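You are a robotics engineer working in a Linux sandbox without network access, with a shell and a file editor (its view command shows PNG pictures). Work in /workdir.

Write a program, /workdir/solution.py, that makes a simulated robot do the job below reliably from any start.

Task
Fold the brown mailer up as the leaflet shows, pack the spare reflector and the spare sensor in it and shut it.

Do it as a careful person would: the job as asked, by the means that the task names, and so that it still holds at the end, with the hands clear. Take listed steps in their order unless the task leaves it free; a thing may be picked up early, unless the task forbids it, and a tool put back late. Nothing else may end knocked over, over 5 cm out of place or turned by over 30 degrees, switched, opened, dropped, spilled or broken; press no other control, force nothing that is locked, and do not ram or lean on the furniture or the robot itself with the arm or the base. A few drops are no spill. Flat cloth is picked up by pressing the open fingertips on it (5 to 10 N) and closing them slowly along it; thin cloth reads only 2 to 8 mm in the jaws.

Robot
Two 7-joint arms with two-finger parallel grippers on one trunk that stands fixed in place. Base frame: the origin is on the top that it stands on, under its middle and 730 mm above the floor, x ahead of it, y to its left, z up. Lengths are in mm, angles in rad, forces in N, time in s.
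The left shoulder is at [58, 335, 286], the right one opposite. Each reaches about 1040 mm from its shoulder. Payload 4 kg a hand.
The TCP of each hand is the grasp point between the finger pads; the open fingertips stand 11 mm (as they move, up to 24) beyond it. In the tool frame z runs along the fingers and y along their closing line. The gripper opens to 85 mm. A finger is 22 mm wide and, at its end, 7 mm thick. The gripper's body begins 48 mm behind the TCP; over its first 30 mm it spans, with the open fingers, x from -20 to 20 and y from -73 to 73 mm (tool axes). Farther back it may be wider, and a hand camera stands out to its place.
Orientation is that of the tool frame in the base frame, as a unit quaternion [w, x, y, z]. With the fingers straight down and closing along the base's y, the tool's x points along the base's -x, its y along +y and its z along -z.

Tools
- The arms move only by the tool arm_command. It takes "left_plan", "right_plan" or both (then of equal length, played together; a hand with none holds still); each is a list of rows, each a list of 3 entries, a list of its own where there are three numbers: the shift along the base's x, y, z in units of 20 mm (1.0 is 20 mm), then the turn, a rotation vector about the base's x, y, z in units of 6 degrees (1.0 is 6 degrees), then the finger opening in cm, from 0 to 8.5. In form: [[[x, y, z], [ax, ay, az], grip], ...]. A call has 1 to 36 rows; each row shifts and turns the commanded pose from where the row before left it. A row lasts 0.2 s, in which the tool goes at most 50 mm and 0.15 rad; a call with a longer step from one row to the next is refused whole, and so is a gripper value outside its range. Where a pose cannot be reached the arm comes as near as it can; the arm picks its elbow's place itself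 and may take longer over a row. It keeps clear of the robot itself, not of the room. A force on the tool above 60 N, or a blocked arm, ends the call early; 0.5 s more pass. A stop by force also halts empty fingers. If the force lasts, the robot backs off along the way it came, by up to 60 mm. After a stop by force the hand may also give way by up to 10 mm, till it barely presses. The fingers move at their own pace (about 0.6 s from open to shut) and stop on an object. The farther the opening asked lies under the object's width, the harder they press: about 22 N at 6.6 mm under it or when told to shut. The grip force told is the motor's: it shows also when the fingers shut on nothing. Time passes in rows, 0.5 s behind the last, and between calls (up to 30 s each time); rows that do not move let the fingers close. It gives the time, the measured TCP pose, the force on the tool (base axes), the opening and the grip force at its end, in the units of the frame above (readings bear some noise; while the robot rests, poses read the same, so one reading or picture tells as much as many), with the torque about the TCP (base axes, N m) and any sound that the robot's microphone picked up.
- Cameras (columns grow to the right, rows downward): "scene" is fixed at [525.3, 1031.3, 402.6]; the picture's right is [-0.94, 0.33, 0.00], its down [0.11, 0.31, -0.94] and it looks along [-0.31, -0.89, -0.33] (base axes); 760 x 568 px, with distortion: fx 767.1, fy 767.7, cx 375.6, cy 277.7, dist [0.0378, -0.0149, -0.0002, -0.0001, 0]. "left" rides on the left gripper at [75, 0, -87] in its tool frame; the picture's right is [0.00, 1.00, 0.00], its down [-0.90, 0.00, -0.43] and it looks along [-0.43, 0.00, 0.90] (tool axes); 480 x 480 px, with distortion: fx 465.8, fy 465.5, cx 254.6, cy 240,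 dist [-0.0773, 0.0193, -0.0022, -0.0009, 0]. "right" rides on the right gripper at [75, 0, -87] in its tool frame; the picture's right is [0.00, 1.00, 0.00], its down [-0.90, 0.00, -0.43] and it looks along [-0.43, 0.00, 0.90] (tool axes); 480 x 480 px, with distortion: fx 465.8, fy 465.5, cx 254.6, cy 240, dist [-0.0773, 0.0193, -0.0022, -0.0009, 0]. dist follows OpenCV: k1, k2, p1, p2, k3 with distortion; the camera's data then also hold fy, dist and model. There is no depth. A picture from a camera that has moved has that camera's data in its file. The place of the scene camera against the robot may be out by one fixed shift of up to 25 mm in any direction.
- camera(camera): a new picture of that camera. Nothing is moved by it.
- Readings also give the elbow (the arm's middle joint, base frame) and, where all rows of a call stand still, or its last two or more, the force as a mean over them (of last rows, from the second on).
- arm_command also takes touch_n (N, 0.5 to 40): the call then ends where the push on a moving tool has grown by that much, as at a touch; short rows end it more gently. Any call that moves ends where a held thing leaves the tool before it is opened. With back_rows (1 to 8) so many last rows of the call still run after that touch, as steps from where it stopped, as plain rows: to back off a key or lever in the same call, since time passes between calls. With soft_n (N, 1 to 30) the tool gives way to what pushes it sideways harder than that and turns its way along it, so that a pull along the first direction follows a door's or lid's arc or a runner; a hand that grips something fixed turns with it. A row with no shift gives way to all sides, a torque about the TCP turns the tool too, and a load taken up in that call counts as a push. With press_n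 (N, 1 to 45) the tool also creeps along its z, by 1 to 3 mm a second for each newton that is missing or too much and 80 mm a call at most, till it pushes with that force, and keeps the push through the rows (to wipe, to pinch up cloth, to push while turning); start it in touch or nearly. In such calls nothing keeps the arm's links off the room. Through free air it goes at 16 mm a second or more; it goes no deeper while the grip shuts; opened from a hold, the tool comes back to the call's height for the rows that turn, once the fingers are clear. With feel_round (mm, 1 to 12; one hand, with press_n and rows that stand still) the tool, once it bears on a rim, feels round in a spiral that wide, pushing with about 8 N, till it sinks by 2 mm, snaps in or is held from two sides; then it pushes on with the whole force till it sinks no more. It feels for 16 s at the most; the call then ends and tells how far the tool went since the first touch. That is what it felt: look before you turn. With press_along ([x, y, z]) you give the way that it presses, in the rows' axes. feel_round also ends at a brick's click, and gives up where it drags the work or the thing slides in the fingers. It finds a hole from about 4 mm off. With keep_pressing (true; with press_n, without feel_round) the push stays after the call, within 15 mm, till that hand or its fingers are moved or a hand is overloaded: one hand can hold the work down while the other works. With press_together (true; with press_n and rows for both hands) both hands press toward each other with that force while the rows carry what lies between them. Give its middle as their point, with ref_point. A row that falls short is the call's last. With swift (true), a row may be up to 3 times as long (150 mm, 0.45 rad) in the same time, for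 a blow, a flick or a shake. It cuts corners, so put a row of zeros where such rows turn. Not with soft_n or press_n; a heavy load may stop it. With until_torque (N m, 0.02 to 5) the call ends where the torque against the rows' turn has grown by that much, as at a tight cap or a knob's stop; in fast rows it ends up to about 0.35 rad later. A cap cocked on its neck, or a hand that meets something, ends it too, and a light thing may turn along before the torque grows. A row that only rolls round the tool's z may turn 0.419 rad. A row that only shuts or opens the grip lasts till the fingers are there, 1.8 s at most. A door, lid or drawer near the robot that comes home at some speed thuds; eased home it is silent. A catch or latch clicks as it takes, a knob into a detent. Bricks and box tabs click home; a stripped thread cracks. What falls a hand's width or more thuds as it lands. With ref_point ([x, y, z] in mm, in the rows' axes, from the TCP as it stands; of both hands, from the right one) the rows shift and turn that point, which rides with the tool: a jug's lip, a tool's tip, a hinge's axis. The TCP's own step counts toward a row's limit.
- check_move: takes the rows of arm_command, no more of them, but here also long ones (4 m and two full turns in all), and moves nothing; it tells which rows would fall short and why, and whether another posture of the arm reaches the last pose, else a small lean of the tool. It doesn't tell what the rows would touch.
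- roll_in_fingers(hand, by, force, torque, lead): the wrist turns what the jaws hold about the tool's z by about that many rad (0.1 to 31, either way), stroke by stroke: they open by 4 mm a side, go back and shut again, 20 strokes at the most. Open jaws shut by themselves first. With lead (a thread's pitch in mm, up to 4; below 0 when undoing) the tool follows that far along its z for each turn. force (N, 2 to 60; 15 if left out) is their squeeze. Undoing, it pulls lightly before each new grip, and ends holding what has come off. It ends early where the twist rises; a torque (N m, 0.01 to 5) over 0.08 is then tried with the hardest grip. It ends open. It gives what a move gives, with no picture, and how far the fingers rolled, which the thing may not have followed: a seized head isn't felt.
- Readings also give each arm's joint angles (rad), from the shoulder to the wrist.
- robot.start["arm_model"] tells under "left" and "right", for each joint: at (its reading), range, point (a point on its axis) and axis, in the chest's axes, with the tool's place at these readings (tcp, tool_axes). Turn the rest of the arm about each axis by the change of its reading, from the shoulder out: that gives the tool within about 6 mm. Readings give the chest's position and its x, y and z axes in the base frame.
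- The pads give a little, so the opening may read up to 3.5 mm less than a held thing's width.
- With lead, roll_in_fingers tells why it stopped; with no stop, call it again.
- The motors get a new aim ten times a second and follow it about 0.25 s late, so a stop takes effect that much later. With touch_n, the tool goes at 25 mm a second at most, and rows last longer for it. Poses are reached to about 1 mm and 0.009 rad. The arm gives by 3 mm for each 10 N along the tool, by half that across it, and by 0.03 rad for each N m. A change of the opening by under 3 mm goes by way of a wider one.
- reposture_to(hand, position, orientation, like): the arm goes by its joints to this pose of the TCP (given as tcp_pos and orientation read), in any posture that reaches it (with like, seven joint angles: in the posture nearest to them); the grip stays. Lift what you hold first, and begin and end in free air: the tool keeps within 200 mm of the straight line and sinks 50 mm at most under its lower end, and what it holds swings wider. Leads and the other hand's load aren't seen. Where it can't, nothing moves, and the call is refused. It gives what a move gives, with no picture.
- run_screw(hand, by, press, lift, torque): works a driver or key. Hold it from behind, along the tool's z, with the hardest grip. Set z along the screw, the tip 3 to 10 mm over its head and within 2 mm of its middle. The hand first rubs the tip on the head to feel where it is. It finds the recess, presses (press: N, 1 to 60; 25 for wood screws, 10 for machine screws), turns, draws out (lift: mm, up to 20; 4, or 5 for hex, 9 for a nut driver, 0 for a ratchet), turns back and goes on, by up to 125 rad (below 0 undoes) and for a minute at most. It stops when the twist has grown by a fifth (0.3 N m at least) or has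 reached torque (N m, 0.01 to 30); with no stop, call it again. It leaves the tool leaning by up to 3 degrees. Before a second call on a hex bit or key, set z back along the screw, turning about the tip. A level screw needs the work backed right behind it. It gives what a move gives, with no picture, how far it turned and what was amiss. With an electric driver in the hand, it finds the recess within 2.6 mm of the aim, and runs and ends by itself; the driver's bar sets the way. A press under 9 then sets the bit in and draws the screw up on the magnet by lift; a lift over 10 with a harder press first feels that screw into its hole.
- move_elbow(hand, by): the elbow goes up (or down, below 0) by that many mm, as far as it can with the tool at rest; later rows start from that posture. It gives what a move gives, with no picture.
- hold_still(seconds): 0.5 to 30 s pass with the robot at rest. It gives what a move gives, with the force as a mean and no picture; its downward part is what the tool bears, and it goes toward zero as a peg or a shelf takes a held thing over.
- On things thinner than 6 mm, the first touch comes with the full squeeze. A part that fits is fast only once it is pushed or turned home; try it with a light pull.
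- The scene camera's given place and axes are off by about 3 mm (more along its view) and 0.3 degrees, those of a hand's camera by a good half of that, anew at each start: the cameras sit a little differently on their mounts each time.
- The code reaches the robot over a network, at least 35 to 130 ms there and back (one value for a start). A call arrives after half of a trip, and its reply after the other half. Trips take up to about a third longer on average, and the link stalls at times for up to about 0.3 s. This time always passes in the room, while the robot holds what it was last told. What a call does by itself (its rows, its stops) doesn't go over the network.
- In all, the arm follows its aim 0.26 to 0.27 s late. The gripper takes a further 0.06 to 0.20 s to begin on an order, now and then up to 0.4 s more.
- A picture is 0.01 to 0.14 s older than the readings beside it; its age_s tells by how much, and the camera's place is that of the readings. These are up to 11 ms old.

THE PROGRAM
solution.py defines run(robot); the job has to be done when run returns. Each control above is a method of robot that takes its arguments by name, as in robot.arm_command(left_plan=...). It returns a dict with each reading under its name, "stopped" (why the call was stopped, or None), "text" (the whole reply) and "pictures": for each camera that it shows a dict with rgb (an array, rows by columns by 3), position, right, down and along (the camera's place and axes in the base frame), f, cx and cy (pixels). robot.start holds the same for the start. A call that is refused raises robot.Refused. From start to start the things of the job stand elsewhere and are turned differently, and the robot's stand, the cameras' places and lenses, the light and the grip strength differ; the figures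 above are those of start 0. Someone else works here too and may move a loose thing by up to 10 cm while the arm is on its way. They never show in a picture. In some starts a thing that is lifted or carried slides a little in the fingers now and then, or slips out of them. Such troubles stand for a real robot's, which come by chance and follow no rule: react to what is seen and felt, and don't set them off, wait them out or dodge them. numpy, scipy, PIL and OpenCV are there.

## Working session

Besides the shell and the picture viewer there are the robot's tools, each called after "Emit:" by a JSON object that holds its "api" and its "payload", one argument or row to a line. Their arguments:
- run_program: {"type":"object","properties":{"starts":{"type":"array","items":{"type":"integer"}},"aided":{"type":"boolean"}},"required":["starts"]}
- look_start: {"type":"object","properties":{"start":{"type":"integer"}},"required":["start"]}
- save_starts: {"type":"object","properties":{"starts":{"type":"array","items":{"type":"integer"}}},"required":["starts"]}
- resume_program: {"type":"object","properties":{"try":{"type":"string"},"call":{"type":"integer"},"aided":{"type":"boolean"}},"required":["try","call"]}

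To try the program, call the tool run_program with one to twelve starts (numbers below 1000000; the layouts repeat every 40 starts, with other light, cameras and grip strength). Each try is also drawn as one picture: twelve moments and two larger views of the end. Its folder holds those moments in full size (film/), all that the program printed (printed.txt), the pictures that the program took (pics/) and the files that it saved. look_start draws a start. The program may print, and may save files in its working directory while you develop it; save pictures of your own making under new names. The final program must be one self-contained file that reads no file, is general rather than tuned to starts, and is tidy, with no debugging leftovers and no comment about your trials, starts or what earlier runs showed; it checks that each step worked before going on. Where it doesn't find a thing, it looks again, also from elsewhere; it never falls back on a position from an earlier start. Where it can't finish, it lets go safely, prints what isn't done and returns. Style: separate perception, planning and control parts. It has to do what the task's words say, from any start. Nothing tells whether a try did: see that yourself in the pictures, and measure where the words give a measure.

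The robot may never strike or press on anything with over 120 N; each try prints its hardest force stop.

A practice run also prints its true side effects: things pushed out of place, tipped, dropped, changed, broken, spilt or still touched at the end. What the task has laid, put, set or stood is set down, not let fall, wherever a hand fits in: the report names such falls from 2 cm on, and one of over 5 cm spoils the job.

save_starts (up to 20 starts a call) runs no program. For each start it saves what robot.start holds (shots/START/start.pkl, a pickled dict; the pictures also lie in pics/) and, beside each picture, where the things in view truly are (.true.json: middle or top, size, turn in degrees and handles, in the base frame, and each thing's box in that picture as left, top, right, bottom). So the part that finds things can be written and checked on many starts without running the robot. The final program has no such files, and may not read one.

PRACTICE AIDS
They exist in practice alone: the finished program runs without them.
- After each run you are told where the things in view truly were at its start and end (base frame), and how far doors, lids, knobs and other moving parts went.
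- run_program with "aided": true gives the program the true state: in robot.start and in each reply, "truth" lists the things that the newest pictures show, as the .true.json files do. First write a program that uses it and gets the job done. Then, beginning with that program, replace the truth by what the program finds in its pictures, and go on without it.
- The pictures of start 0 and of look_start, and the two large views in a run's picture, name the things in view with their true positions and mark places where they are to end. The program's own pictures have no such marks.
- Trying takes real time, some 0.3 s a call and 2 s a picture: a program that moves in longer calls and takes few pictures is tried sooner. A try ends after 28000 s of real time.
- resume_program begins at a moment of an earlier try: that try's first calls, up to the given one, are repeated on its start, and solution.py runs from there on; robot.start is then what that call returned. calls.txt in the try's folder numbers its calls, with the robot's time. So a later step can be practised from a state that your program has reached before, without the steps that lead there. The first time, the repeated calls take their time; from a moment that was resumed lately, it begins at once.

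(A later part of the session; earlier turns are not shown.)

```bash
cd /workdir && cat src/c_plan.py
```

```text
# ------------------------------------------------------------------------------------------
# Planning
# ------------------------------------------------------------------------------------------

WORK_PLACE = {"x": 280.0, "y": 0.0, "yaw": 90.0}
SLIDE = 100


def eased(hand, waypoint):
    """The waypoint, shifted level toward or from the shoulder till the arm is at ease there."""
    point, rotation, opening = waypoint
    wrist = wrist_from_shoulder(hand, point, rotation)
    outward = heading(bearing(wrist))
    point = point + max(np.sqrt(max(NEAREST ** 2 - wrist[2] ** 2, 0)) - wrist @ outward, 0) * outward
    for _ in range(30):
        if np.linalg.norm(wrist_from_shoulder(hand, point, rotation)) > FARTHEST or wrist_bend(hand, point, rotation) > MOST_BEND:
            point = point - 8 * outward
    return point, rotation, opening


def free_route(hand, start, goal, height=0, wound=0.0):
    """Waypoints up, over at that height or above, and down to goal. They turn the way that the last joint,
    wound as far as given, allows, and keep within the arm's reach."""
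    (p0, r0, _), (p1, r1, opening) = start, goal
    height = max(p0[2], p1[2], height)
    (az0, lean0), (az1, lean1) = tool_angles(r0), tool_angles(r1)
    out0, out1 = (bearing(wrist_from_shoulder(hand, p, r)) for p, r in ((p0, r0), (p1, r1)))
    twist = wrap(az1 - out1) - (wound + wrap(az0 - out0 - wound)) + out1 - out0
    path = []
    for k in np.linspace(0, 1, int(max(abs(twist) / 33, np.linalg.norm((p1 - p0)[:2]) / 130)) + 2):
        point, rotation = vec(*(p0 + k * (p1 - p0))[:2], height), turn(lean0 + k * (lean1 - lean0)) @ tool(az0 + k * twist)
        path.append(eased(hand, (point, rotation, opening if k else start[2])))
    return path + [goal]


def within_reach(hand, waypoint):
    wrist = wrist_from_shoulder(hand, *waypoint[:2])
    twist = wrap(tool_angles(waypoint[1])[0] - bearing(wrist))
    return NEAREST - 1 <= np.linalg.norm(wrist) <= FARTHEST and abs(twist) <= 150 and abs(bearing(wrist)) < 125


def hand_balls(waypoint):
    """Balls (x, y, z, radius) that cover the fingers, the gripper, its camera and the wrist."""
    position, rotation, opening = waypoint
    balls = [(0, k * y, z, radius) for k in (1, -1) for y, z, radius in
             ((opening / 2 + 4, 8, 11), (opening / 2 + 8, -16, 13), (opening / 2 + 18, -42, 15), (58, -75, 15))]
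    balls += [(0, 0, -z, 44) for z in range(110, 340, 45)]
    balls += [(82, 0, -97, 22), (58, 28, -152, 28), (58, -28, -152, 28), (-40, 0, -100, 20)]
    balls = np.array(balls, float)
    balls[:, :3] = balls[:, :3] @ rotation.T + position
    return balls


def gap(balls, others):
    distances = np.linalg.norm(balls[:, None, :3] - others[:, :3], axis=2)
    return (distances - balls[:, None, 3] - others[:, 3]).min()


def robot_balls():
    """Balls that cover the two arms' columns and the mast between them."""
    balls = [(x, y, z, 48 if z < 220 else 68) for x, y, _ in SHOULDER.values() for z in range(10, 320, 30)]
    balls += [(0, 0, 20, 52), (25, 0, 70, 40)] + [(-0.125 * z, 0, z, 32) for z in range(70, 700, 35)]
    return np.array(balls, float)


def obstacle_balls(mailer, items=()):
    """Balls on the robot's fixed parts, on what stands up of the mailer, and on these items."""
    points = [outline.mean(0) + k * (point - outline.mean(0)) for outline in mailer.outlines().values()
              for a, b in zip(outline, np.roll(outline, -1, 0))
              for point in np.linspace(a, b, int(np.linalg.norm(b - a) // 25) + 2) for k in (1, 0.6, 0.2)]
    balls = [(*point, 3) for point in points if point[2] > 8]
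    balls += [(*(item.centre + 10 * UP + k * item.length * heading(item.yaw)), item.width / 2)
              for item in items for k in (-0.3, 0, 0.3)]
    return np.vstack([robot_balls(), *balls])


class Crease:
    """A point on a crease whose panel lies along flat and folds toward rise; paths for shut fingers on it."""

    def __init__(self, point, flat, rise=UP):
        self.point, self.flat, self.rise = point, flat, rise

    def along(self, angle):
        return self.flat * cos(angle) + self.rise * sin(angle)

    def at(self, angle, radius):
        return self.point + radius * self.along(angle)

    def push(self, rotation, angle, radius):
        """The fingertips on the panel's outer face."""
        inward = self.along(angle + 90)
        return tips_against(self.at(angle, radius) - inward * CARD / 2, inward, rotation)

    def sweep(self, rotation, angles, radius):
        return [self.push(rotation, angle, radius) for angle in angles]

    def beside(self, rotation, distance, height):
        """The fingertips that far from the crease and that high above the bench."""
        return tips_on(vec(*(self.point + distance * self.flat)[:2], height), rotation)

    def prop(self, rotation, angle, length, bite=0, under=20):
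        """The fingers' side against the free edge of the rising panel."""
        return self.beside(rotation, length * cos(angle) + CARD / 2 * sin(angle) + 13 - bite,
                           max(1.5, CARD / 2 + length * sin(angle) - under))


def front_crease(mailer, u):
    return Crease(mailer.point(u, -66.5, CARD / 2), -mailer.v)


def front_pinch(mailer, u, azimuth):
    """The way in to the raised front wall, ending with the wall pinched."""
    crease, rotation = front_crease(mailer, u), mailer.tool(azimuth, 20)
    path = [tips_at(crease.at(angle, 38), rotation, opening) for angle, opening in ((48, 60), (58, 40), (66, 20), (70, 0))]
    return [drawn_back(path[0], 35)] + path


def carried(waypoint, mailer, goal):
    """The waypoint of a hand that holds the mailer, once the mailer has come to goal."""
    rotation = goal.frame @ mailer.frame.T
    return goal.origin + rotation @ (waypoint[0] - mailer.origin), rotation @ waypoint[1], waypoint[2]


def front_lift(mailer, u, frame):
    """The way on which the fingers' narrow side raises the flat front wall by its edge: by friction at first,
    till the push itself lifts it."""
    crease, rotation = front_crease(mailer, u), mailer.tool(*frame)
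    stations = ((0, -7, -5), (0, -7, 4), (0, -7, 4), (0, 10, 4), (10, 13, 4), (20, 15, 4), (30, 15, 5), (45, 12, 9),
                (57, 9, 14), (68, 6, 18), (80, 3, 18))
    return [crease.beside(rotation, 63 * cos(angle) + 11 - bite, 63 * sin(angle) - under) for angle, bite, under in stations]


def plan_handles(mailer, goal):
    """Ways to raise the front wall and carry the blank to goal by it, the best first. Each gives the lifting
    hand's side, its place along the wall, its frame for the lift, its azimuth for the pinch, and the place and
    frame of the pinning hand."""
    fixed, options = robot_balls(), []
    for side, u, azimuth, lean in product((1, -1), (40, 10, -40, 70, -70), (-90, 90), (0, -10, 10)):
        lift, pinch = front_lift(mailer, side * u, (0, 0, side * lean)), front_pinch(mailer, side * u, side * azimuth)[-1]
        poses = [lift[0], lift[-1], pinch]
        if not all(within_reach(HAND[side], pose) for pose in poses + [carried(pinch, mailer, goal)]):
            continue
        lifter = np.vstack([hand_balls(pose) for pose in poses])
        if gap(lifter, fixed) < 12:
            continue
        for pin_u, pin_v, pin_azimuth, pin_lean in product((0, -20, -45, -80), (45, 20), (180, -78, 0), (0, 12)):
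            place, frame = (side * (u + pin_u), pin_v, CARD), (side * pin_azimuth, pin_lean)
            pin = tips_on(mailer.point(*place), mailer.tool(*frame), OPEN)
            if abs(place[0]) > 110 or not within_reach(HAND[-side], pin):
                continue
            room = min(gap(hand_balls(pin), fixed), gap(hand_balls(pin), lifter))
            if room > 10:
                cost = (abs(lean) + pin_lean + abs(u - 40) / 8 + abs(pin_u) / 4 + (azimuth > 0) * 5
                        + (pin_azimuth != 180) * 6 + max(0, 25 - room) - side)
                options.append((cost, side, side * u, (0, 0, side * lean), side * azimuth, place, frame))
    return [option[1:] for option in sorted(options, key=lambda option: option[0])]


def between(mailer, goal, share):
    values = {name: mailer[name] + share * (goal[name] - mailer[name]) for name in ("x", "y")}
    return mailer.changed({**values, "yaw": mailer["yaw"] + share * wrap(goal["yaw"] - mailer["yaw"])})


def work_area(stations):
    """How far each cell lies from all that the flat blank sweeps on its way through the stations and from
    where the fingers work round it at the last."""
    flat = [Mailer({name: station[name] for name in WORK_PLACE}) for station in stations]
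    flat.append(flat[-1].changed({"x": flat[-1]["x"] + SLIDE}))
    swept = [outline for a, b in zip(flat, flat[1:]) for share in np.linspace(0, 1, 12)
             for outline in between(a, b, share).outlines().values()]
    swept.append([flat[-2].point(u, v, 0) for u, v in ((268, -20), (268, 45), (195, 120), (-195, 120), (-268, 45), (-268, -20))])
    return cv2.distanceTransform(1 - BENCH.fill(swept), cv2.DIST_L2, 5) * BENCH.cell


def room_for(item, distances):
    """The least of the distances under the item."""
    under = BENCH.fill([item.outline()]) > 0
    return distances[under].min() if under.any() else 0.0


class Grasp:
    """A hand's hold on an item: across its width, the wrist leaning along its length toward the camera.
    The hand may come skewed, offset along the item, or aside, so that the closing fingers slide the item."""

    def __init__(self, hand, item, half_turn, lean, skew=0, offset=0, aside=0):
        self.hand, self.item, self.half_turn, self.lean = hand, item, half_turn, lean
        self.skew, self.offset, self.aside = skew, offset, aside

    def pose(self, centre, azimuth, opening):
        """The waypoint for the item standing at centre with its length along azimuth."""
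        rotation = turn(UP, azimuth) @ tool(0, self.lean)
        point = centre + self.offset * heading(azimuth) + 3 * UP + 6 * rotation[:, 2] * (1, 1, 0)
        return with_grip(tips_on(point, rotation, self.item.width), opening)

    def pick(self):
        azimuth = self.item.yaw + self.half_turn
        opening = min(OPEN, self.item.width + 26 + 2 * abs(self.aside))
        return self.pose(self.item.centre + self.aside * heading(azimuth + 90), azimuth + self.skew, opening)

    def hover(self):
        return drawn_back(self.pick(), 70)

    def put(self, centre, azimuth):
        return self.pose(centre, azimuth, self.item.width - 8)


def plan_grasps(item, obstacles, bench, leans):
    """Holds on the item that the hands can take, the best first."""
    options, spare = [], (OPEN - item.width) / 2 - 5
    for hand, half_turn, lean, skew, offset, aside in product(HANDS, (0, 180), leans, (0, 12, -12, 22, -22), (0, 15),
                                                              (0, spare, -spare)):
        grasp = Grasp(hand, item, half_turn, lean, skew, offset, aside)
        pick = grasp.pick()
        if abs(aside) + abs(skew) > spare + 12 or not all(within_reach(hand, pose) for pose in (pick, grasp.hover(), shifted(pick, 35 * UP))):
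            continue
        balls = hand_balls(pick)
        room = gap(balls, obstacles)
        if room > 5:
            columns, rows = np.clip(BENCH.cells(balls).astype(int), 0, np.array(bench.shape[::-1]) - 1).T
            awkward = abs(lean) * (2 if lean < 0 else 1) + 2.5 * abs(skew) + offset + 1.5 * abs(aside)
            across = max(0, -SIDE[hand] * item.centre[1])
            options.append((awkward + across / 4 + 2 * (~bench[rows, columns]).sum() + 2 * max(0, 25 - room), grasp))
    return [grasp for _, grasp in sorted(options, key=lambda option: option[0])]


def plan_spots(item, free, work, side):
    """Places on that side of the work place where the item can wait, its length pointing ahead; the best first."""
    wanted = vec(265, work["y"] + side * 320, 0)
    spots = [Item(item.name, (x, work["y"] + side * y), 0) for x in range(190, 420, 15) for y in range(230, 560, 15)]
    spots = [spot for spot in spots if room_for(spot, free) > 18]
    return sorted(spots, key=lambda spot: np.linalg.norm(spot.centre - wanted))


def way_to_spot(grasp, spot, height=35):
    """The way of the lifted item from where it lies to above the spot."""
    start = shifted(with_grip(grasp.pick(), grasp.item.width - 8), height * UP)
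    return free_route(grasp.hand, start, shifted(grasp.put(spot.centre, spot.yaw), height * UP))[:-1]


def slot_in(mailer, item, side):
    return mailer.point(side * (60 - 0.55 * item.width), 5, CARD)


def way_to_slot(grasp, mailer, side):
    """The way of the lifted item: low to the mailer's side, then over the side wall to above its slot."""
    azimuth, near = mailer["yaw"] - 90, np.sign((grasp.item.centre - mailer.origin) @ mailer.u)
    gate = Item(grasp.item.name, mailer.point(near * 215, -12, 0), azimuth)
    low, slot = way_to_spot(grasp, gate), grasp.put(slot_in(mailer, grasp.item, side), azimuth)
    over = shifted(slot, 84 * UP)
    high = (vec(*low[-1][0][:2], over[0][2]), *over[1:])
    return low + [high, shifted(over, -8 * mailer.v), over]


def way_is_free(hand, way, obstacles):
    return all(within_reach(hand, pose) and gap(hand_balls(pose), obstacles) > 5 for pose in way)
```

```bash
cd /workdir && for s in 17 22 2; do echo "== $s"; grep -n -A28 -m1 "^handle" runs/055_start$s/log.txt | cut -c1-200; done
```

```text
== 17
38:handle 1 10 (0, 0, 0) -90 (10, 45, 3.0) (180, 0)
39-#37 go_home:1059 l 350,321,329 g85 EL47,377,705 sw47 | 
40-REPOSTURE left [419.9 249.7 330. ] sw-52 None
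41-#39 fetch_blank:1397 l 266,396,251 g85 r 194,219,194 g85 | 
42-#40 pin:1146 r 194,217,23 g85 | 
43-#41 pin:1147 r 194,219,13 e-1,0,10 F-3,-6,17 g86 | 
44-#42 pin:1151 r 194,220,13 e-1,1,21 F-5,-13,38 g86 | 
45-SEEN#43 fetch_blank:1400 mis=0.002 240.6,226.7,111.1 
46-#44 fetch_blank:1404 l 375,289,30 g0 sw-96 | 
47-#45 fetch_blank:1405 l 368,287,24 e9,4,4 F11,4,7 g0 sw-84 | 
48-#46 fetch_blank:1406 l 317,268,68 g0 sw-88 | y=229 F=9 
49-#47 ease_back:1381 l 368,288,27 g0 sw-93 | 
50-#48 fetch_blank:1408 l 266,398,248 g85 sw-46 | 
51-SEEN#49 fetch_blank:1408 mis=0.003 240.6,228.0,111.3 F=12
52-FAILED fold_front_wall the front wall did not rise
53-#50 hands_off:1171 r 194,218,200 g85 | 
54-#51 attempt:1180 l 303,402,390 g85 r 348,72,389 g85 sw-50 | 
55-SEEN#53 attempt:1180 mis=0.001 240.6,227.4,111.2 F=8 rfe=-1 lfe=0 OFF y:227/229
56-check left right every row is in reach
57-handle 1 10 (0, 0, 0) -90 (10, 45, 3.0) (180, 0)
58-#55 go_home:1059 l 303,402,390 g85 | 
59-REPOSTURE left [420.2 249.5 330. ] sw-52 None
60-#57 fetch_blank:1397 l 266,398,250 g85 r 195,221,192 g85 | 
61-#58 pin:1146 r 197,220,23 g85 | 
62-#59 pin:1147 r 195,221,13 e0,1,10 F0,-5,19 g86 | 
63-#60 pin:1151 r 195,222,13 e0,1,21 F-2,-12,34 g86 | 
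64-SEEN#61 fetch_blank:1400 mis=0.004 241.1,228.6,111.4 
65-#62 fetch_blank:1404 l 375,293,30 g0 sw-93 | 
66-#63 fetch_blank:1405 l 367,289,24 e8,3,4 F11,2,8 g0 sw-83 | 
== 22
58:handle -1 -40 (0, 0, 0) 90 (-40, 45, 3.0) (-180, 0)
59-#62 go_home:1059 r 350,-320,331 g85 EL45,-381,703 sw51 | 
60-REPOSTURE right [ 420.2 -250.3  329.6] sw-57 None
61-#64 fetch_blank:1397 r 299,-246,248 g85 sw-52 l 149,-168,193 g85 | 
62-#65 pin:1146 l 150,-169,21 e1,-3,-1 g85 | 
63-#66 pin:1147 l 150,-169,13 e1,-2,10 F-1,5,20 g86 | 
64-#67 pin:1151 l 150,-169,13 e1,-2,20 F-1,10,40 g86 | 
65-SEEN#68 fetch_blank:1400 mis=0.016 184.3,-117.9,102.8 
66-#69 fetch_blank:1404 r 336,-125,30 g0 sw-74 | 
67-#70 fetch_blank:1405 r 329,-126,24 e9,2,4 F12,2,4 g0 sw-71 | 
68-#71 fetch_blank:1406 r 294,-134,80 e17,4,12 F20,-2,29 g0 sw-72 | x=181 y=-119 F=62 
69-#72 ease_back:1381 r 330,-126,27 g0 sw-74 | F=21 
70-#73 fetch_blank:1408 r 300,-244,249 g85 sw-56 | 
71-SEEN#74 fetch_blank:1408 mis=0.015 180.7,-120.0,102.8 F=24
72-FAILED fold_front_wall the front wall did not rise
73-#75 hands_off:1171 l 148,-167,200 g85 | 
74-#76 attempt:1180 l 267,42,390 g85 r 329,-230,391 g85 | 
75-SEEN#78 attempt:1180 mis=0.008 180.6,-118.7,103.0 F=19 rfe=3 lfe=2
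76-check right left left hand would fall short: row 5, 6, 7, 8 (row 5: the arm would meet the other arm; short by 39.0 mm and 0.524 rad; another posture of the arm reaches the last pose)
77-right hand would fall short: row 
78-check left right right hand would fall short: row 6, 7, 8 (row 6: the arm would meet the other arm; short by 41.0 mm and 0.489 rad; another posture of the arm reaches the last pose)
79-check right left left hand would fall short: row 4, 5, 6, 7, 8 (row 4: the arm would meet the other arm; short by 23.0 mm and 0.332 rad; another posture of the arm reaches the last pose)
80-right hand would fall short: r
81-check right left left hand would fall short: row 5, 6, 7, 8 (row 5: the arm would meet the other arm; short by 14.0 mm and 0.209 rad; another posture of the arm reaches the last pose)
82-right hand would fall short: row 
83-check right left left hand would fall short: row 5, 6, 7, 8 (row 5: the arm would meet the other arm; short by 39.0 mm and 0.524 rad; another posture of the arm reaches the last pose)
84-right hand would fall short: row 
85-check left right right hand would fall short: row 3, 4, 5 (row 3: the arm would meet the other arm; short by 30.0 mm and 0.157 rad; another posture of the arm reaches the last pose)
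86-check right left left hand would fall short: row 4, 5, 6, 7, 8 (row 4: the arm would meet the other arm; short by 13.0 mm and 0.209 rad; another posture of the arm reaches the last pose)
== 2
39:handle 1 70 (0, 0, 0) -90 (70, 45, 3.0) (180, 0)
40-#35 go_home:1059 r 349,-320,332 g85 EL49,-385,705 sw55 | 
41-REPOSTURE right [ 420.1 -249.6  329.5] sw-53 None
42-#37 fetch_blank:1397 l 344,61,250 g85 sw-96 r 216,6,330 e23,-29,136 g85 sw111 |  right hand out of reach, approached as far as the arm can: row 22 (row 22: the arm would meet the other arm; short b
43-#38 go_home:1059 r 216,6,330 g85 sw116 | 
44-REPOSTURE right [ 419.7 -249.8  329.3] sw-52 None
45-#40 fetch_blank:1397 l 344,61,250 g85 sw-60 r 203,22,330 e10,-13,136 g85 |  right hand out of reach, approached as far as the arm can: row 21 (row 21: the arm would meet the other arm; short by 15.
46-FAILED fold_front_wall a hand did not get to its place (out of reach)
47-#41 attempt:1180 l 372,37,390 g85 sw-47 r 268,-221,390 g85 EL36,-383,705 | 
48-SEEN#43 attempt:1180 mis=0.020 208.9,-46.8,68.0 F=4 rfe=-0 lfe=-6
49-check left right left hand would fall short: row 8 (row 8: the arm would meet the other arm; short by 294.0 mm and 0.0 rad; another posture of the arm reaches the last pose)
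50-right hand would fall short: row 5, 6, 7, 8
51-check left right left hand would fall short: row 8 (row 8: the arm would meet the other arm; short by 294.0 mm and 0.0 rad; another posture of the arm reaches the last pose)
52-right hand would fall short: row 5, 6, 7, 8
53-check left right left hand would fall short: row 8 (row 8: the arm would meet the other arm; short by 294.0 mm and 0.0 rad; another posture of the arm reaches the last pose)
54-right hand would fall short: row 5, 6, 7, 8
55-check left right right hand would fall short: row 5, 6 (row 5: the arm would meet the other arm; short by 10.0 mm and 0.14 rad; another posture of the arm reaches the last pose)
56-check right left left hand would fall short: row 5, 6, 7, 8 (row 5: the arm would meet the other arm; short by 11.0 mm and 0.14 rad; another posture of the arm reaches the last pose)
57-check left right right hand would fall short: row 6, 7, 8 (row 6: the arm would meet the other arm; short by 36.0 mm and 0.471 rad; another posture of the arm reaches the last pose)
58-check left right left hand would fall short: row 8 (row 8: the arm would meet the other arm; short by 294.0 mm and 0.0 rad; another posture of the arm reaches the last pose)
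59-right hand would fall short: row 5, 6, 7, 8
60-check right left left hand would fall short: row 3, 4, 5 (row 3: the arm would meet the other arm; short by 51.0 mm and 0.279 rad; another posture of the arm reaches the last pose)
61-right hand would fall short: row 5 (
62-check left right left hand would fall short: row 8 (row 8: the arm would meet the other arm; short by 295.0 mm and 0.0 rad; another posture of the arm reaches the last pose)
63-right hand would fall short: row 4, 5, 6, 7
64-check left right left hand would fall short: row 8 (row 8: the arm would meet the other arm; short by 299.0 mm and 0.0 rad; another posture of the arm reaches the last pose)
65-right hand would fall short: row 3, 4, 5, 6
66-check left right every row is in reach
67-handle 1 40 (0, 0, 10) -90 (40, 45, 3.0) (180, 0)
```

```bash
cd /workdir && for r in runs/054_start* runs/055_start*; do echo "== $r"; awk '/^handle/{print; n=0; on=1; next} on&&/pin:/{p=$0} on&&/fetch_blank/&&/ g0/{n++; if(n==2){print "   ",p}; if(n==2||n==3)print "   ",$0} on&&/ease_back/{print "   ",$0; on=0}' $r/log.txt | sed 's/fetch_blank:[0-9]*//; s/sw-*[0-9]*//' | cut -c1-130; done
```

```text
== runs/054_start1
handle 1 40 (0, 0, 0) -90 (40, 45, 3.0) (180, 0)
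    #30 pin:1148 r 202,-103,13 e-1,-1,14 F-3,-4,41 g86 | 
    #33  l 382,-54,24 e10,3,2 F14,4,2 g0 | 
    #34  l 330,-67,67 F3,0,-1 g0 | F=83 
    #35 ease_back:1374 l 383,-54,27 g0 | F=40 
== runs/054_start12
handle -1 -40 (0, 0, 0) 90 (-40, 45, 3.0) (-180, 0)
    #29 pin:1148 l 178,-144,13 e2,-2,21 F-1,10,42 g86  | 
    #32  r 356,-183,24 e9,-1,2 F14,-8,2 g0 | 
    #33  r 304,-170,67 F4,-1,0 g0 | x=226 F=81 
    #34 ease_back:1374 r 358,-184,27 g0 | F=38 
== runs/054_start17
handle 1 10 (0, 0, 0) -90 (10, 45, 3.0) (180, 0)
    #41 pin:1148 r 194,220,13 e-1,1,21 F-4,-11,37 g86  | 
    #44  l 368,287,24 e9,3,2 F10,7,0 g0 | 
    #45  l 317,268,69 g0 | F=11 
    #46 ease_back:1374 l 370,289,28 g0 | y=229 F=9 
handle 1 10 (0, 0, 0) -90 (10, 45, 3.0) (180, 0)
    #57 pin:1148 r 196,222,13 e0,2,21 F-2,-11,34 g86  | 
    #60  l 367,287,24 e8,2,2 F11,5,3 g0 | 
    #61  l 320,269,68 e3,1,0 F3,0,-1 g0 | F=81 
    #62 ease_back:1374 l 369,290,28 g0 | F=39 
== runs/054_start18
handle 1 40 (0, 0, 0) -90 (40, 45, 3.0) (180, 0)
    #32 pin:1148 r 153,-50,13 e0,1,15 F0,-4,44 g86 | 
    #35  l 321,27,24 e10,3,2 F14,6,4 g0 | 
    #36  l 271,5,68 F3,1,-2 g0 | x=209 F=82 
    #37 ease_back:1374 l 321,29,28 g0 | F=39 
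== runs/054_start20
== runs/054_start22
handle -1 -40 (0, 0, 0) 90 (-40, 45, 3.0) (-180, 0)
    #46 pin:1148 l 148,-168,13 e-1,-1,21 F-2,12,42 g86  | 
    #49  r 330,-127,24 e9,1,2 F13,0,2 g0 | 
    #50  r 278,-138,66 F3,0,-1 g0 | x=181 y=-119 F=80 
    #51 ease_back:1374 r 331,-127,27 g0 | F=38 
== runs/054_start32
handle -1 -40 (0, 0, 0) 90 (-40, 45, 3.0) (-180, 0)
    #27 pin:1148 l 191,-158,13 e-1,-2,21 F-3,11,40 g86  | 
    #30  r 343,-263,24 e8,-5,2 F13,-13,1 g0 | 
    #31  r 298,-233,68 F2,-2,-2 g0 | F=83 
    #32 ease_back:1374 r 344,-265,29 g0 | F=39 
== runs/054_start34
handle -1 -40 (0, 0, 0) 90 (-40, 45, 3.0) (-180, 0)
    #31 pin:1148 l 162,-120,13 e1,-1,21 F-2,9,42 g86  | 
    #36  r 346,-111,24 e10,1,2 F14,0,4 g0 | 
    #37  r 294,-113,68 e3,1,-1 F4,0,1 g0 | x=202 F=79 
    #38 ease_back:1374 r 348,-112,27 g0 | F=38 
== runs/054_start5
handle -1 -40 (0, 0, 0) 90 (-40, 45, 3.0) (-180, 0)
    #34 pin:1148 l 224,-173,13 e0,-2,21 F-3,9,38 g86  | 
    #37  r 406,-204,24 e9,-1,2 F12,-4,0 g0 | 
    #38  r 355,-194,68 e3,0,0 F3,0,0 g0 | F=80 
    #39 ease_back:1374 r 409,-205,30 g0 | F=39 
== runs/054_start6
handle -1 -70 (0, 0, 0) 90 (-70, 45, 3.0) (-180, 0)
    #48 pin:1148 l 179,34,13 e0,-1,16 F-6,5,43 g86 | 
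    #51  r 333,-67,24 e8,-5,2 F13,-10,2 g0 | 
    #52  r 288,-38,67 F3,-1,-2 g0 | F=82 
    #53 ease_back:1374 r 336,-69,29 g0 | F=39 
== runs/055_start13
handle 1 40 (0, 0, 0) -90 (40, 45, 3.0) (180, 0)
    #26 pin:1151 r 131,67,13 e2,1,17 F1,-9,40 g86 | 
    #29  l 313,48,24 e9,-2,4 F11,0,10 g0  | 
    #30  l 261,54,67 F3,0,-1 g0  | x=167 y=24 F=79 
    #31 ease_back:1381 l 316,48,27 g0  | F=37 
== runs/055_start15
handle 1 40 (0, 0, 0) -90 (40, 45, 3.0) (180, 0)
    #41 pin:1151 r 271,49,13 e0,0,17 F-7,-9,38 g86 | 
    #44  l 456,44,24 e9,1,4 F11,-3,0 g0  | 
    #45  l 404,46,69 e3,2,1 F2,0,0 g0  | F=81 
    #46 ease_back:1381 l 460,43,28 g0  | F=38 
== runs/055_start17
handle 1 10 (0, 0, 0) -90 (10, 45, 3.0) (180, 0)
    #42 pin:1151 r 194,220,13 e-1,1,21 F-5,-13,38 g86 | 
    #45  l 368,287,24 e9,4,4 F11,4,7 g0  | 
    #46  l 317,268,68 g0  | y=229 F=9 
    #47 ease_back:1381 l 368,288,27 g0  | 
handle 1 10 (0, 0, 0) -90 (10, 45, 3.0) (180, 0)
    #60 pin:1151 r 195,222,13 e0,1,21 F-2,-12,34 g86 | 
    #63  l 367,289,24 e8,3,4 F11,2,8 g0  | 
    #64  l 320,270,69 e3,1,0 F4,1,0 g0  | F=81 
    #65 ease_back:1381 l 370,290,27 g0  | F=38 
== runs/055_start2
handle 1 70 (0, 0, 0) -90 (70, 45, 3.0) (180, 0)
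handle 1 40 (0, 0, 10) -90 (40, 45, 3.0) (180, 0)
    #60 pin:1151 r 182,7,13 e0,-1,17 F-2,-7,43 g86 | 
    #63  l 355,-58,24 e9,-4,3 F11,-6,1 g0  | 
    #64  l 318,-41,83 e14,-4,14 F13,-2,22 g0  | y=-44 F=68 
    #65 ease_back:1381 l 356,-59,28 g0  | F=23 
handle 1 40 (0, 0, 10) -90 (40, 45, 3.0) (180, 0)
    #88 pin:1151 r 182,8,13 e1,0,16 F-2,-6,40 g86 | 
    #91  l 350,-54,24 e5,-2,3 F7,-3,3 g0  | 
    #92  l 305,-36,69 F4,-2,-1 g0  | F=83 
    #93 ease_back:1381 l 356,-56,28 g0  | F=39 
== runs/055_start20
handle -1 -40 (0, 0, 0) 90 (-40, 45, 3.0) (-180, 0)
    #36 pin:1151 l 164,-118,13 e0,0,17 F-5,12,37 g86  | 
    #41  r 328,-205,24 e9,-3,4 F11,-10,10 g0  | 
    #42  r 282,-180,67 F4,0,-1 g0  | F=81 
    #43 ease_back:1381 r 329,-208,28 g0  | F=38 
== runs/055_start22
handle -1 -40 (0, 0, 0) 90 (-40, 45, 3.0) (-180, 0)
    #67 pin:1151 l 150,-169,13 e1,-2,20 F-1,10,40 g86 | 
    #70  r 329,-126,24 e9,2,4 F12,2,4 g0  | 
    #71  r 294,-134,80 e17,4,12 F20,-2,29 g0  | x=181 y=-119 F=62 
    #72 ease_back:1381 r 330,-126,27 g0  | F=21 
handle -1 -70 (0, 0, 0) 90 (-50, 45, 3.0) (-180, 0)
    #91 pin:1151 l 150,-180,13 e2,-2,21 F-2,10,38 g86 | 
    #94  r 330,-157,24 e6,1,4 F6,0,6 g0  | 
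    #95  r 282,-167,67 F4,0,-1 g0  | F=82 
    #96 ease_back:1381 r 336,-155,26 g0  | F=39 
== runs/055_start26
handle -1 -40 (0, 0, 0) 90 (-40, 45, 3.0) (-180, 0)
    #38 pin:1151 l 154,-122,13 e0,-1,19 F-3,11,41 g86  | 
    #43  r 323,-197,24 e10,-4,4 F13,-10,10 g0  | 
    #44  r 275,-176,69 F5,0,-1 g0  | x=210 F=81 
    #45 ease_back:1381 r 324,-200,27 g0  | F=39 
== runs/055_start7
handle 1 40 (0, 0, 0) -90 (40, 45, 3.0) (180, 0)
    #39 pin:1151 r 250,104,13 e0,2,19 F-7,-10,43 g86 | 
    #42  l 426,46,24 e9,-1,4 F9,-3,2 g0  | 
    #43  l 377,61,70 e3,-1,2 F3,-1,0 g0  | F=80 
    #44 ease_back:1381 l 429,46,29 g0  | F=38 
```

```bash
cd /workdir && for r in runs/055_start*; do echo "== $r"; grep -E "OFF|FAILED|blocked|force" $r/log.txt | sed 's/^SEEN//' | awk '{o=$1" "$2" "$3; i=index($0,"OFF"); if(i) print o, substr($0,i); else print substr($0,1,170)}'; grep -c "^#" $r/log.txt; tail -3 $r/log.txt | cut -c1-160; done
```

```text
== runs/055_start13
#95 crease_side:1462 mis=0.002 OFF F:70/76
#105 raise_back_wall:1501 mis=0.001 OFF F:69/76
#114 raise_back_wall:1501 mis=0.001 OFF F:70/76
#123 raise_back_wall:1501 mis=0.000 OFF F:70/76
#178 close_second_side:1586 mis=0.001 OFF lfe:83/90
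#187 transfer:1313 l 279,32,30 e1,1,7 g52 sw-107 | stopped in row 23 (left hand): the force on the tool changed by as much as was asked; the commanded pose now lies on th
#198 transfer:1313 r 275,-40,32 e-1,-1,8 g42 | stopped in row 23 (right hand): the force on the tool changed by as much as was asked; the commanded pose now lies on the r
#203 prepare_lid:1698 mis=0.000 OFF lfe:83/90
#245 shut_lid:1672 mis=0.000 OFF rfe:84/90 lfe:83/90
201
SEEN#245 shut_lid:1672 mis=0.000 283.5,-0.1,91.0 Lid=99 OFF rfe:84/90 lfe:83/90
#246 hands_off:1171 l 349,177,199 g85 | 
#247 hands_off:1171 r 353,-174,200 g85 | 
== runs/055_start15
#32 transfer:1313 r 286,-320,28 e-1,0,3 g42 sw-149 | stopped in row 10 (right hand): the force on the tool changed by as much as was asked; the commanded pose now lies on
#202 transfer:1313 l 277,32,30 e-1,2,6 g52 sw-123 | stopped in row 23 (left hand): the force on the tool changed by as much as was asked; the commanded pose now lies on t
#213 transfer:1313 r 276,-39,32 e0,0,8 g42 | stopped in row 23 (right hand): the force on the tool changed by as much as was asked; the commanded pose now lies on the row
#262 shut_lid:1672 mis=0.000 OFF rfe:82/90
211
SEEN#262 shut_lid:1672 mis=0.000 282.5,-0.2,90.9 Lid=99 OFF rfe:82/90
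#263 hands_off:1171 l 348,177,200 g85 | 
#264 hands_off:1171 r 355,-175,201 g85 | 
== runs/055_start17
#33 transfer:1313 r 270,-320,28 e0,0,3 g42 sw-114 | stopped in row 10 (right hand): the force on the tool changed by as much as was asked; the commanded pose now lies on 
FAILED fold_front_wall the front wall did not rise
#53 attempt:1180 mis=0.001 OFF y:227/229
#224 transfer:1313 l 278,30,31 e0,1,8 g52 sw-113 | stopped in row 23 (left hand): the force on the tool changed by as much as was asked; the commanded pose now lies on th
#235 transfer:1313 r 278,-40,31 e1,0,7 g42 | stopped in row 23 (right hand): the force on the tool changed by as much as was asked; the commanded pose now lies on the row
#284 shut_lid:1672 mis=0.001 OFF lfe:83/90
227
SEEN#284 shut_lid:1672 mis=0.001 283.9,-0.4,89.9 Lid=99 OFF lfe:83/90
#285 hands_off:1171 l 356,174,200 g85 | 
#286 hands_off:1171 r 354,-174,201 g85 | 
== runs/055_start2
#30 transfer:1313 l 270,320,27 e-1,0,4 g52 sw-136 | stopped in row 10 (left hand): the force on the tool changed by as much as was asked; the commanded pose now lies on t
FAILED fold_front_wall a hand did not get to its place (out of reach)
#67 fetch_blank:1408 mis=0.002 OFF F:6/23
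FAILED fold_front_wall the front wall did not rise
#157 crease_side:1462 mis=0.002 OFF F:70/76
#167 raise_back_wall:1501 mis=0.000 OFF F:69/76
#176 raise_back_wall:1501 mis=0.000 OFF F:70/76
#241 close_second_side:1586 mis=0.000 OFF lfe:83/90
#250 transfer:1313 l 275,32,30 e0,0,7 g52 sw-112 | stopped in row 23 (left hand): the force on the tool changed by as much as was asked; the commanded pose now lies on th
#261 transfer:1313 r 277,-37,30 e1,0,6 g42 | stopped in row 23 (right hand): the force on the tool changed by as much as was asked; the commanded pose now lies on the row
#268 prepare_lid:1698 mis=0.000 OFF lfe:84/90
#310 shut_lid:1672 mis=0.000 OFF lfe:83/90
229
SEEN#310 shut_lid:1672 mis=0.000 282.7,-1.3,90.1 Lid=99 OFF lfe:83/90
#311 hands_off:1171 l 354,175,200 g85 | 
#312 hands_off:1171 r 356,-174,200 g85 | 
== runs/055_start20
#28 transfer:1313 l 269,318,26 e1,-2,3 g52 | stopped in row 10 (left hand): the force on the tool changed by as much as was asked; the commanded pose now lies on the row'
#202 transfer:1313 l 278,33,29 e0,0,7 g52 sw-118 | stopped in row 23 (left hand): the force on the tool changed by as much as was asked; the commanded pose now lies on th
#213 transfer:1313 r 279,-37,29 e0,0,5 g42 | stopped in row 23 (right hand): the force on the tool changed by as much as was asked; the commanded pose now lies on the row
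213
SEEN#262 shut_lid:1672 mis=0.000 283.1,-0.3,91.2 Lid=99
#263 hands_off:1171 l 349,178,200 g85 | 
#264 hands_off:1171 r 358,-171,200 g85 | 
== runs/055_start22
#58 transfer:1313 l 310,316,24 e-1,-1,3 g52 | stopped in row 10 (left hand): the force on the tool changed by as much as was asked; the commanded pose now lies on the row
FAILED fold_front_wall the front wall did not rise
#140 crease_side:1462 mis=0.005 OFF F:70/76
#144 crease_side:1446 mis=0.005 OFF F:70/76
#221 close_second_side:1583 mis=0.000 OFF rfe:84/90
#245 close_second_side:1586 mis=0.002 OFF lfe:83/90
#254 transfer:1313 l 268,31,29 e0,0,7 g52 sw-111 | stopped in row 23 (left hand): the force on the tool changed by as much as was asked; the commanded pose now lies on th
#270 transfer:1313 r 275,-40,31 e0,-1,6 g42 sw-45 | stopped in row 23 (right hand): the force on the tool changed by as much as was asked; the commanded pose now lies on 
#319 shut_lid:1672 mis=0.000 OFF rfe:83/90
235
SEEN#319 shut_lid:1672 mis=0.000 271.4,-3.0,91.6 Lid=99 OFF rfe:83/90
#320 hands_off:1171 l 341,174,200 g84 | 
#321 hands_off:1171 r 348,-175,200 g85 | 
== runs/055_start26
#28 transfer:1313 l 271,321,26 e0,1,3 g52 sw-49 | stopped in row 10 (left hand): the force on the tool changed by as much as was asked; the commanded pose now lies on the
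#111 crease_side:1462 mis=0.001 OFF F:69/75
#168 close_second_side:1583 mis=0.001 OFF x:278/280
#202 transfer:1313 l 277,30,30 e1,0,8 g52 sw-116 | stopped in row 23 (left hand): the force on the tool changed by as much as was asked; the commanded pose now lies on th
#214 transfer:1313 r 276,-38,30 e-1,1,6 g42 sw70 | stopped in row 23 (right hand): the force on the tool changed by as much as was asked; the commanded pose now lies on t
#232 crease_tuck:1618 mis=0.004 OFF T:42/54
#264 shut_lid:1672 mis=0.000 OFF lfe:84/90
213
SEEN#264 shut_lid:1672 mis=0.000 284.2,-2.2,89.5 Lid=99 OFF lfe:84/90
#265 hands_off:1171 l 352,174,199 g85 | 
#266 hands_off:1171 r 352,-174,201 g85 sw-100 | 
== runs/055_start7
#30 transfer:1313 r 270,-319,28 e0,1,3 g42 sw-131 | stopped in row 10 (right hand): the force on the tool changed by as much as was asked; the commanded pose now lies on 
#88 crease_side:1462 mis=0.002 OFF rfe:81/87
#92 crease_side:1446 mis=0.002 OFF rfe:81/87
#111 crease_side:1462 mis=0.001 OFF rfe:81/87
#121 raise_back_wall:1501 mis=0.000 OFF rfe:81/87
#130 raise_back_wall:1501 mis=0.000 OFF rfe:81/87
#139 raise_back_wall:1501 mis=0.000 OFF rfe:81/87
#169 close_second_side:1583 mis=0.007 OFF rfe:81/90
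#195 close_second_side:1586 mis=0.004 OFF rfe:82/90 rO:81/90
#204 transfer:1313 l 279,33,32 e-1,1,9 g52 sw-111 | stopped in row 23 (left hand): the force on the tool changed by as much as was asked; the commanded pose now lies on t
#215 transfer:1313 r 276,-35,30 e1,2,6 g42 | stopped in row 23 (right hand): the force on the tool changed by as much as was asked; the commanded pose now lies on the row
#220 prepare_lid:1698 mis=0.000 OFF rfe:83/90
#262 shut_lid:1672 mis=0.000 OFF rfe:83/90 rbe:82/90
213
SEEN#262 shut_lid:1672 mis=0.000 281.2,1.1,88.9 Lid=99 OFF rfe:83/90 rbe:82/90
#263 hands_off:1171 l 352,176,201 g85 | 
#264 hands_off:1171 r 353,-175,200 g85 | 
```

```bash
cd /workdir && awk '/^STEP 6/,/^STEP 8/' runs/055_start22/log.txt | sed 's/ sw-*[0-9]*//g' | cut -c1-150
```

```text
STEP 6 the back wall and the first side wall call=163 clock=396
#164 go_home:1059 l 363,148,331 g85 | 
REPOSTURE left [419.7 250.2 330. ] None
#166 go_home:1059 r 365,-149,332 g85 | 
REPOSTURE right [ 419.5 -250.4  330.2] None
#168 pinch_ears:1475 l 199,104,96 g45 r 201,-105,96 g45 | 
#169 pinch_ears:1476 l 198,104,52 F-1,2,1 g3 r 198,-105,51 g3 | rbe=91 
#170 raise_back_wall:1497 l 298,105,52 F2,2,4 g3 r 299,-104,52 e3,0,3 F1,-2,7 g3 | x=354 B=29 
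#171 let_go:1158 l 318,104,104 g40 | B=26 rbe=89 
#172 raise_back_wall:1501 l 434,150,250 g86 | 
SEEN#173 raise_back_wall:1501 mis=0.005 354.4,1.6,90.3 B=26
#174 pinch_ears:1475 l 283,107,101 g45 | 
#175 pinch_ears:1476 l 285,106,55 F-1,2,1 g3 | 
#176 let_go:1158 r 320,-105,104 g40 | x=356 B=24 tilt1 
#177 pinch_ears:1475 r 285,-104,101 g45 | tilt1 
#178 pinch_ears:1476 r 286,-103,56 g3 | y=2 tilt1 
#179 raise_back_wall:1497 l 240,105,50 e0,0,3 F0,2,5 g3 r 240,-104,50 e1,0,3 F1,-2,9 g3 | x=283 B=55 rbe=91 
#180 let_go:1158 l 260,105,101 g40 | rbe=89 
#181 raise_back_wall:1501 l 364,151,250 g85 | 
SEEN#182 raise_back_wall:1501 mis=0.003 282.6,0.8,90.2 B=55
#183 pinch_ears:1475 l 226,105,105 g45 | 
#184 pinch_ears:1476 l 230,105,60 g3 | 
#185 let_go:1158 r 262,-104,102 g40 | y=0 
#186 pinch_ears:1475 r 230,-103,104 g45 | 
#187 pinch_ears:1476 r 232,-105,60 g3 | 
#188 raise_back_wall:1497 l 259,104,42 e0,0,4 F2,2,11 g4 r 259,-105,41 e0,-1,3 F-1,-1,5 g3 | x=281 
#189 let_go:1158 l 283,104,93 g40 | B=89 
#190 raise_back_wall:1501 l 365,151,252 g85 | 
SEEN#191 raise_back_wall:1501 mis=0.002 280.5,0.2,90.4 B=89
#192 right_front_wall:1509 l 388,56,62 g0 | 
#193 right_front_wall:1510 l 390,56,62 g0 | x=279 y=2 F=88 
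#194 go_home:1059 l 391,58,328 g0 | 
REPOSTURE left [420.1 250.1 330.3] None
#196 roll_wall:1534 l 257,253,29 g0 | 
#197 roll_wall:1535 l 256,78,110 F0,1,2 g0 | x=276 yaw=93 rfe=90 rO=90 rT=11 rI=60 lbe=88 
#198 roll_wall:1537 l 256,166,114 g0 | rfe=84 rO=53 rT=2 rI=36 
#199 roll_wall:1538 l 256,124,104 g0 | rfe=88 rO=80 rT=5 rI=41 
#200 roll_wall:1539 l 256,101,90 e-1,-2,5 F-1,-3,14 g0 | rO=86 rT=82 rI=44 
#201 roll_wall:1541 l 256,161,106 g50 | rfe=84 rO=53 rT=42 rI=32 
#202 roll_wall:1542 l 255,97,76 g50 | rfe=90 rO=90 rT=68 rI=47 
#203 roll_wall:1544 l 255,89,53 F0,2,3 g45 | rT=79 rI=56 
#204 roll_wall:1544 l 256,92,48 e-1,2,7 g40 | rT=86 rI=59 stopped in row 3 (left hand): the held thing left the tool; the commanded pose is now the me
#205 roll_wall:1544 l 256,90,41 g40 | rT=89 
#206 roll_wall:1544 l 257,92,33 F0,3,5 g42 | rT=91 rI=61 
#207 roll_wall:1544 l 257,96,33 g29 | y=0 rI=70 
#208 roll_wall:1544 l 257,100,34 g23 | rT=81 rI=86 
#209 roll_wall:1544 l 257,102,35 F0,-2,1 g18 | y=2 rT=74 rI=97 
#210 roll_wall:1545 l 258,105,35 g10 | rT=70 rI=110 
#211 roll_wall:1546 l 259,104,36 F3,1,3 g12 | x=278 y=0 rT=76 rI=105 lbe=89 
#212 roll_wall:1547 l 256,105,33 g24 | rI=103 
#213 roll_wall:1552 l 274,106,104 g0 | 
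#214 roll_wall:1554 l 274,105,94 g0 | 
#215 roll_wall:1555 l 275,103,92 e0,-1,8 F-3,0,19 g0 | rT=83 rI=96  heard: click, click
#216 roll_wall:1556 l 275,105,104 g0 | 
STEP 7 the second side wall call=216 clock=538
#217 hold_wall:1565 l 261,105,106 g40 | 
#218 hold_wall:1566 l 263,104,45 F0,3,6 g10 | 
#219 let_go:1158 r 283,-106,93 g40 | x=274 yaw=91 B=84 
#220 close_second_side:1583 r 366,-152,251 e0,-3,1 g85 | y=-2 F=85 
SEEN#221 close_second_side:1583 mis=0.000 272.5,-2.3,90.8  OFF rfe:84/90
#222 roll_wall:1534 r 250,-259,32 e-3,-1,2 g0 | x=272 
#223 roll_wall:1535 r 251,-80,113 e0,0,3 g0 | lfe=89 lO=87 lT=10 lI=61 
#224 roll_wall:1537 r 253,-169,116 g0 | lfe=85 lO=50 lT=2 lI=37 
#225 roll_wall:1538 r 251,-126,105 g0 | lfe=88 lO=76 lT=5 lI=46 
#226 roll_wall:1539 r 252,-104,92 e1,1,8 F-1,-1,16 g0 | lO=83 lT=68 lI=53 
#227 roll_wall:1541 r 253,-163,108 g49 | lfe=85 lO=54 lT=34 lI=37 
#228 roll_wall:1542 r 250,-100,79 e0,-1,3 F0,1,2 g50 | lfe=90 lO=90 lT=57 lI=58 
#229 roll_wall:1544 r 251,-91,55 e1,-1,3 g45 | lO=88 lT=68 lI=70 
#230 roll_wall:1544 r 251,-94,43 g41 | lT=75 lI=74 
#231 roll_wall:1544 r 250,-94,33 F0,-1,3 g41 | lO=90 lT=80 
#232 roll_wall:1544 r 251,-98,33 g28 | lI=83 
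#233 roll_wall:1544 r 252,-102,35 g19 | lT=77 lI=93 
#234 roll_wall:1544 r 253,-106,36 F0,3,0 g15 | lT=71 lI=104 tilt1 
#235 roll_wall:1545 r 252,-107,36 F0,3,-2 g9 | lI=111 tilt1 
#236 roll_wall:1546 r 253,-106,38 e2,0,4 F1,0,3 g11 | lT=73 lI=107 tilt1 
#237 roll_wall:1547 r 252,-107,36 e1,0,3 g24 | 
#238 roll_wall:1552 r 269,-106,106 e0,1,3 g0 | 
#239 roll_wall:1554 r 269,-106,96 g0 | 
#240 roll_wall:1555 r 269,-105,92 e0,1,8 F-2,0,15 g0 | lT=81 lI=99  heard: click, click
#241 roll_wall:1556 r 269,-106,107 e0,0,3 g0 | 
#242 release_wall:1571 l 263,105,145 g36 | 
#243 close_second_side:1586 l 354,148,250 g85 r 362,-151,254 e2,0,4 g85 | 
SEEN#245 close_second_side:1586 mis=0.002 271.1,-1.2,90.7 rO=86 lO=86 OFF lfe:83/90
STEP 8 packing the reflector call=245 clock=602
```

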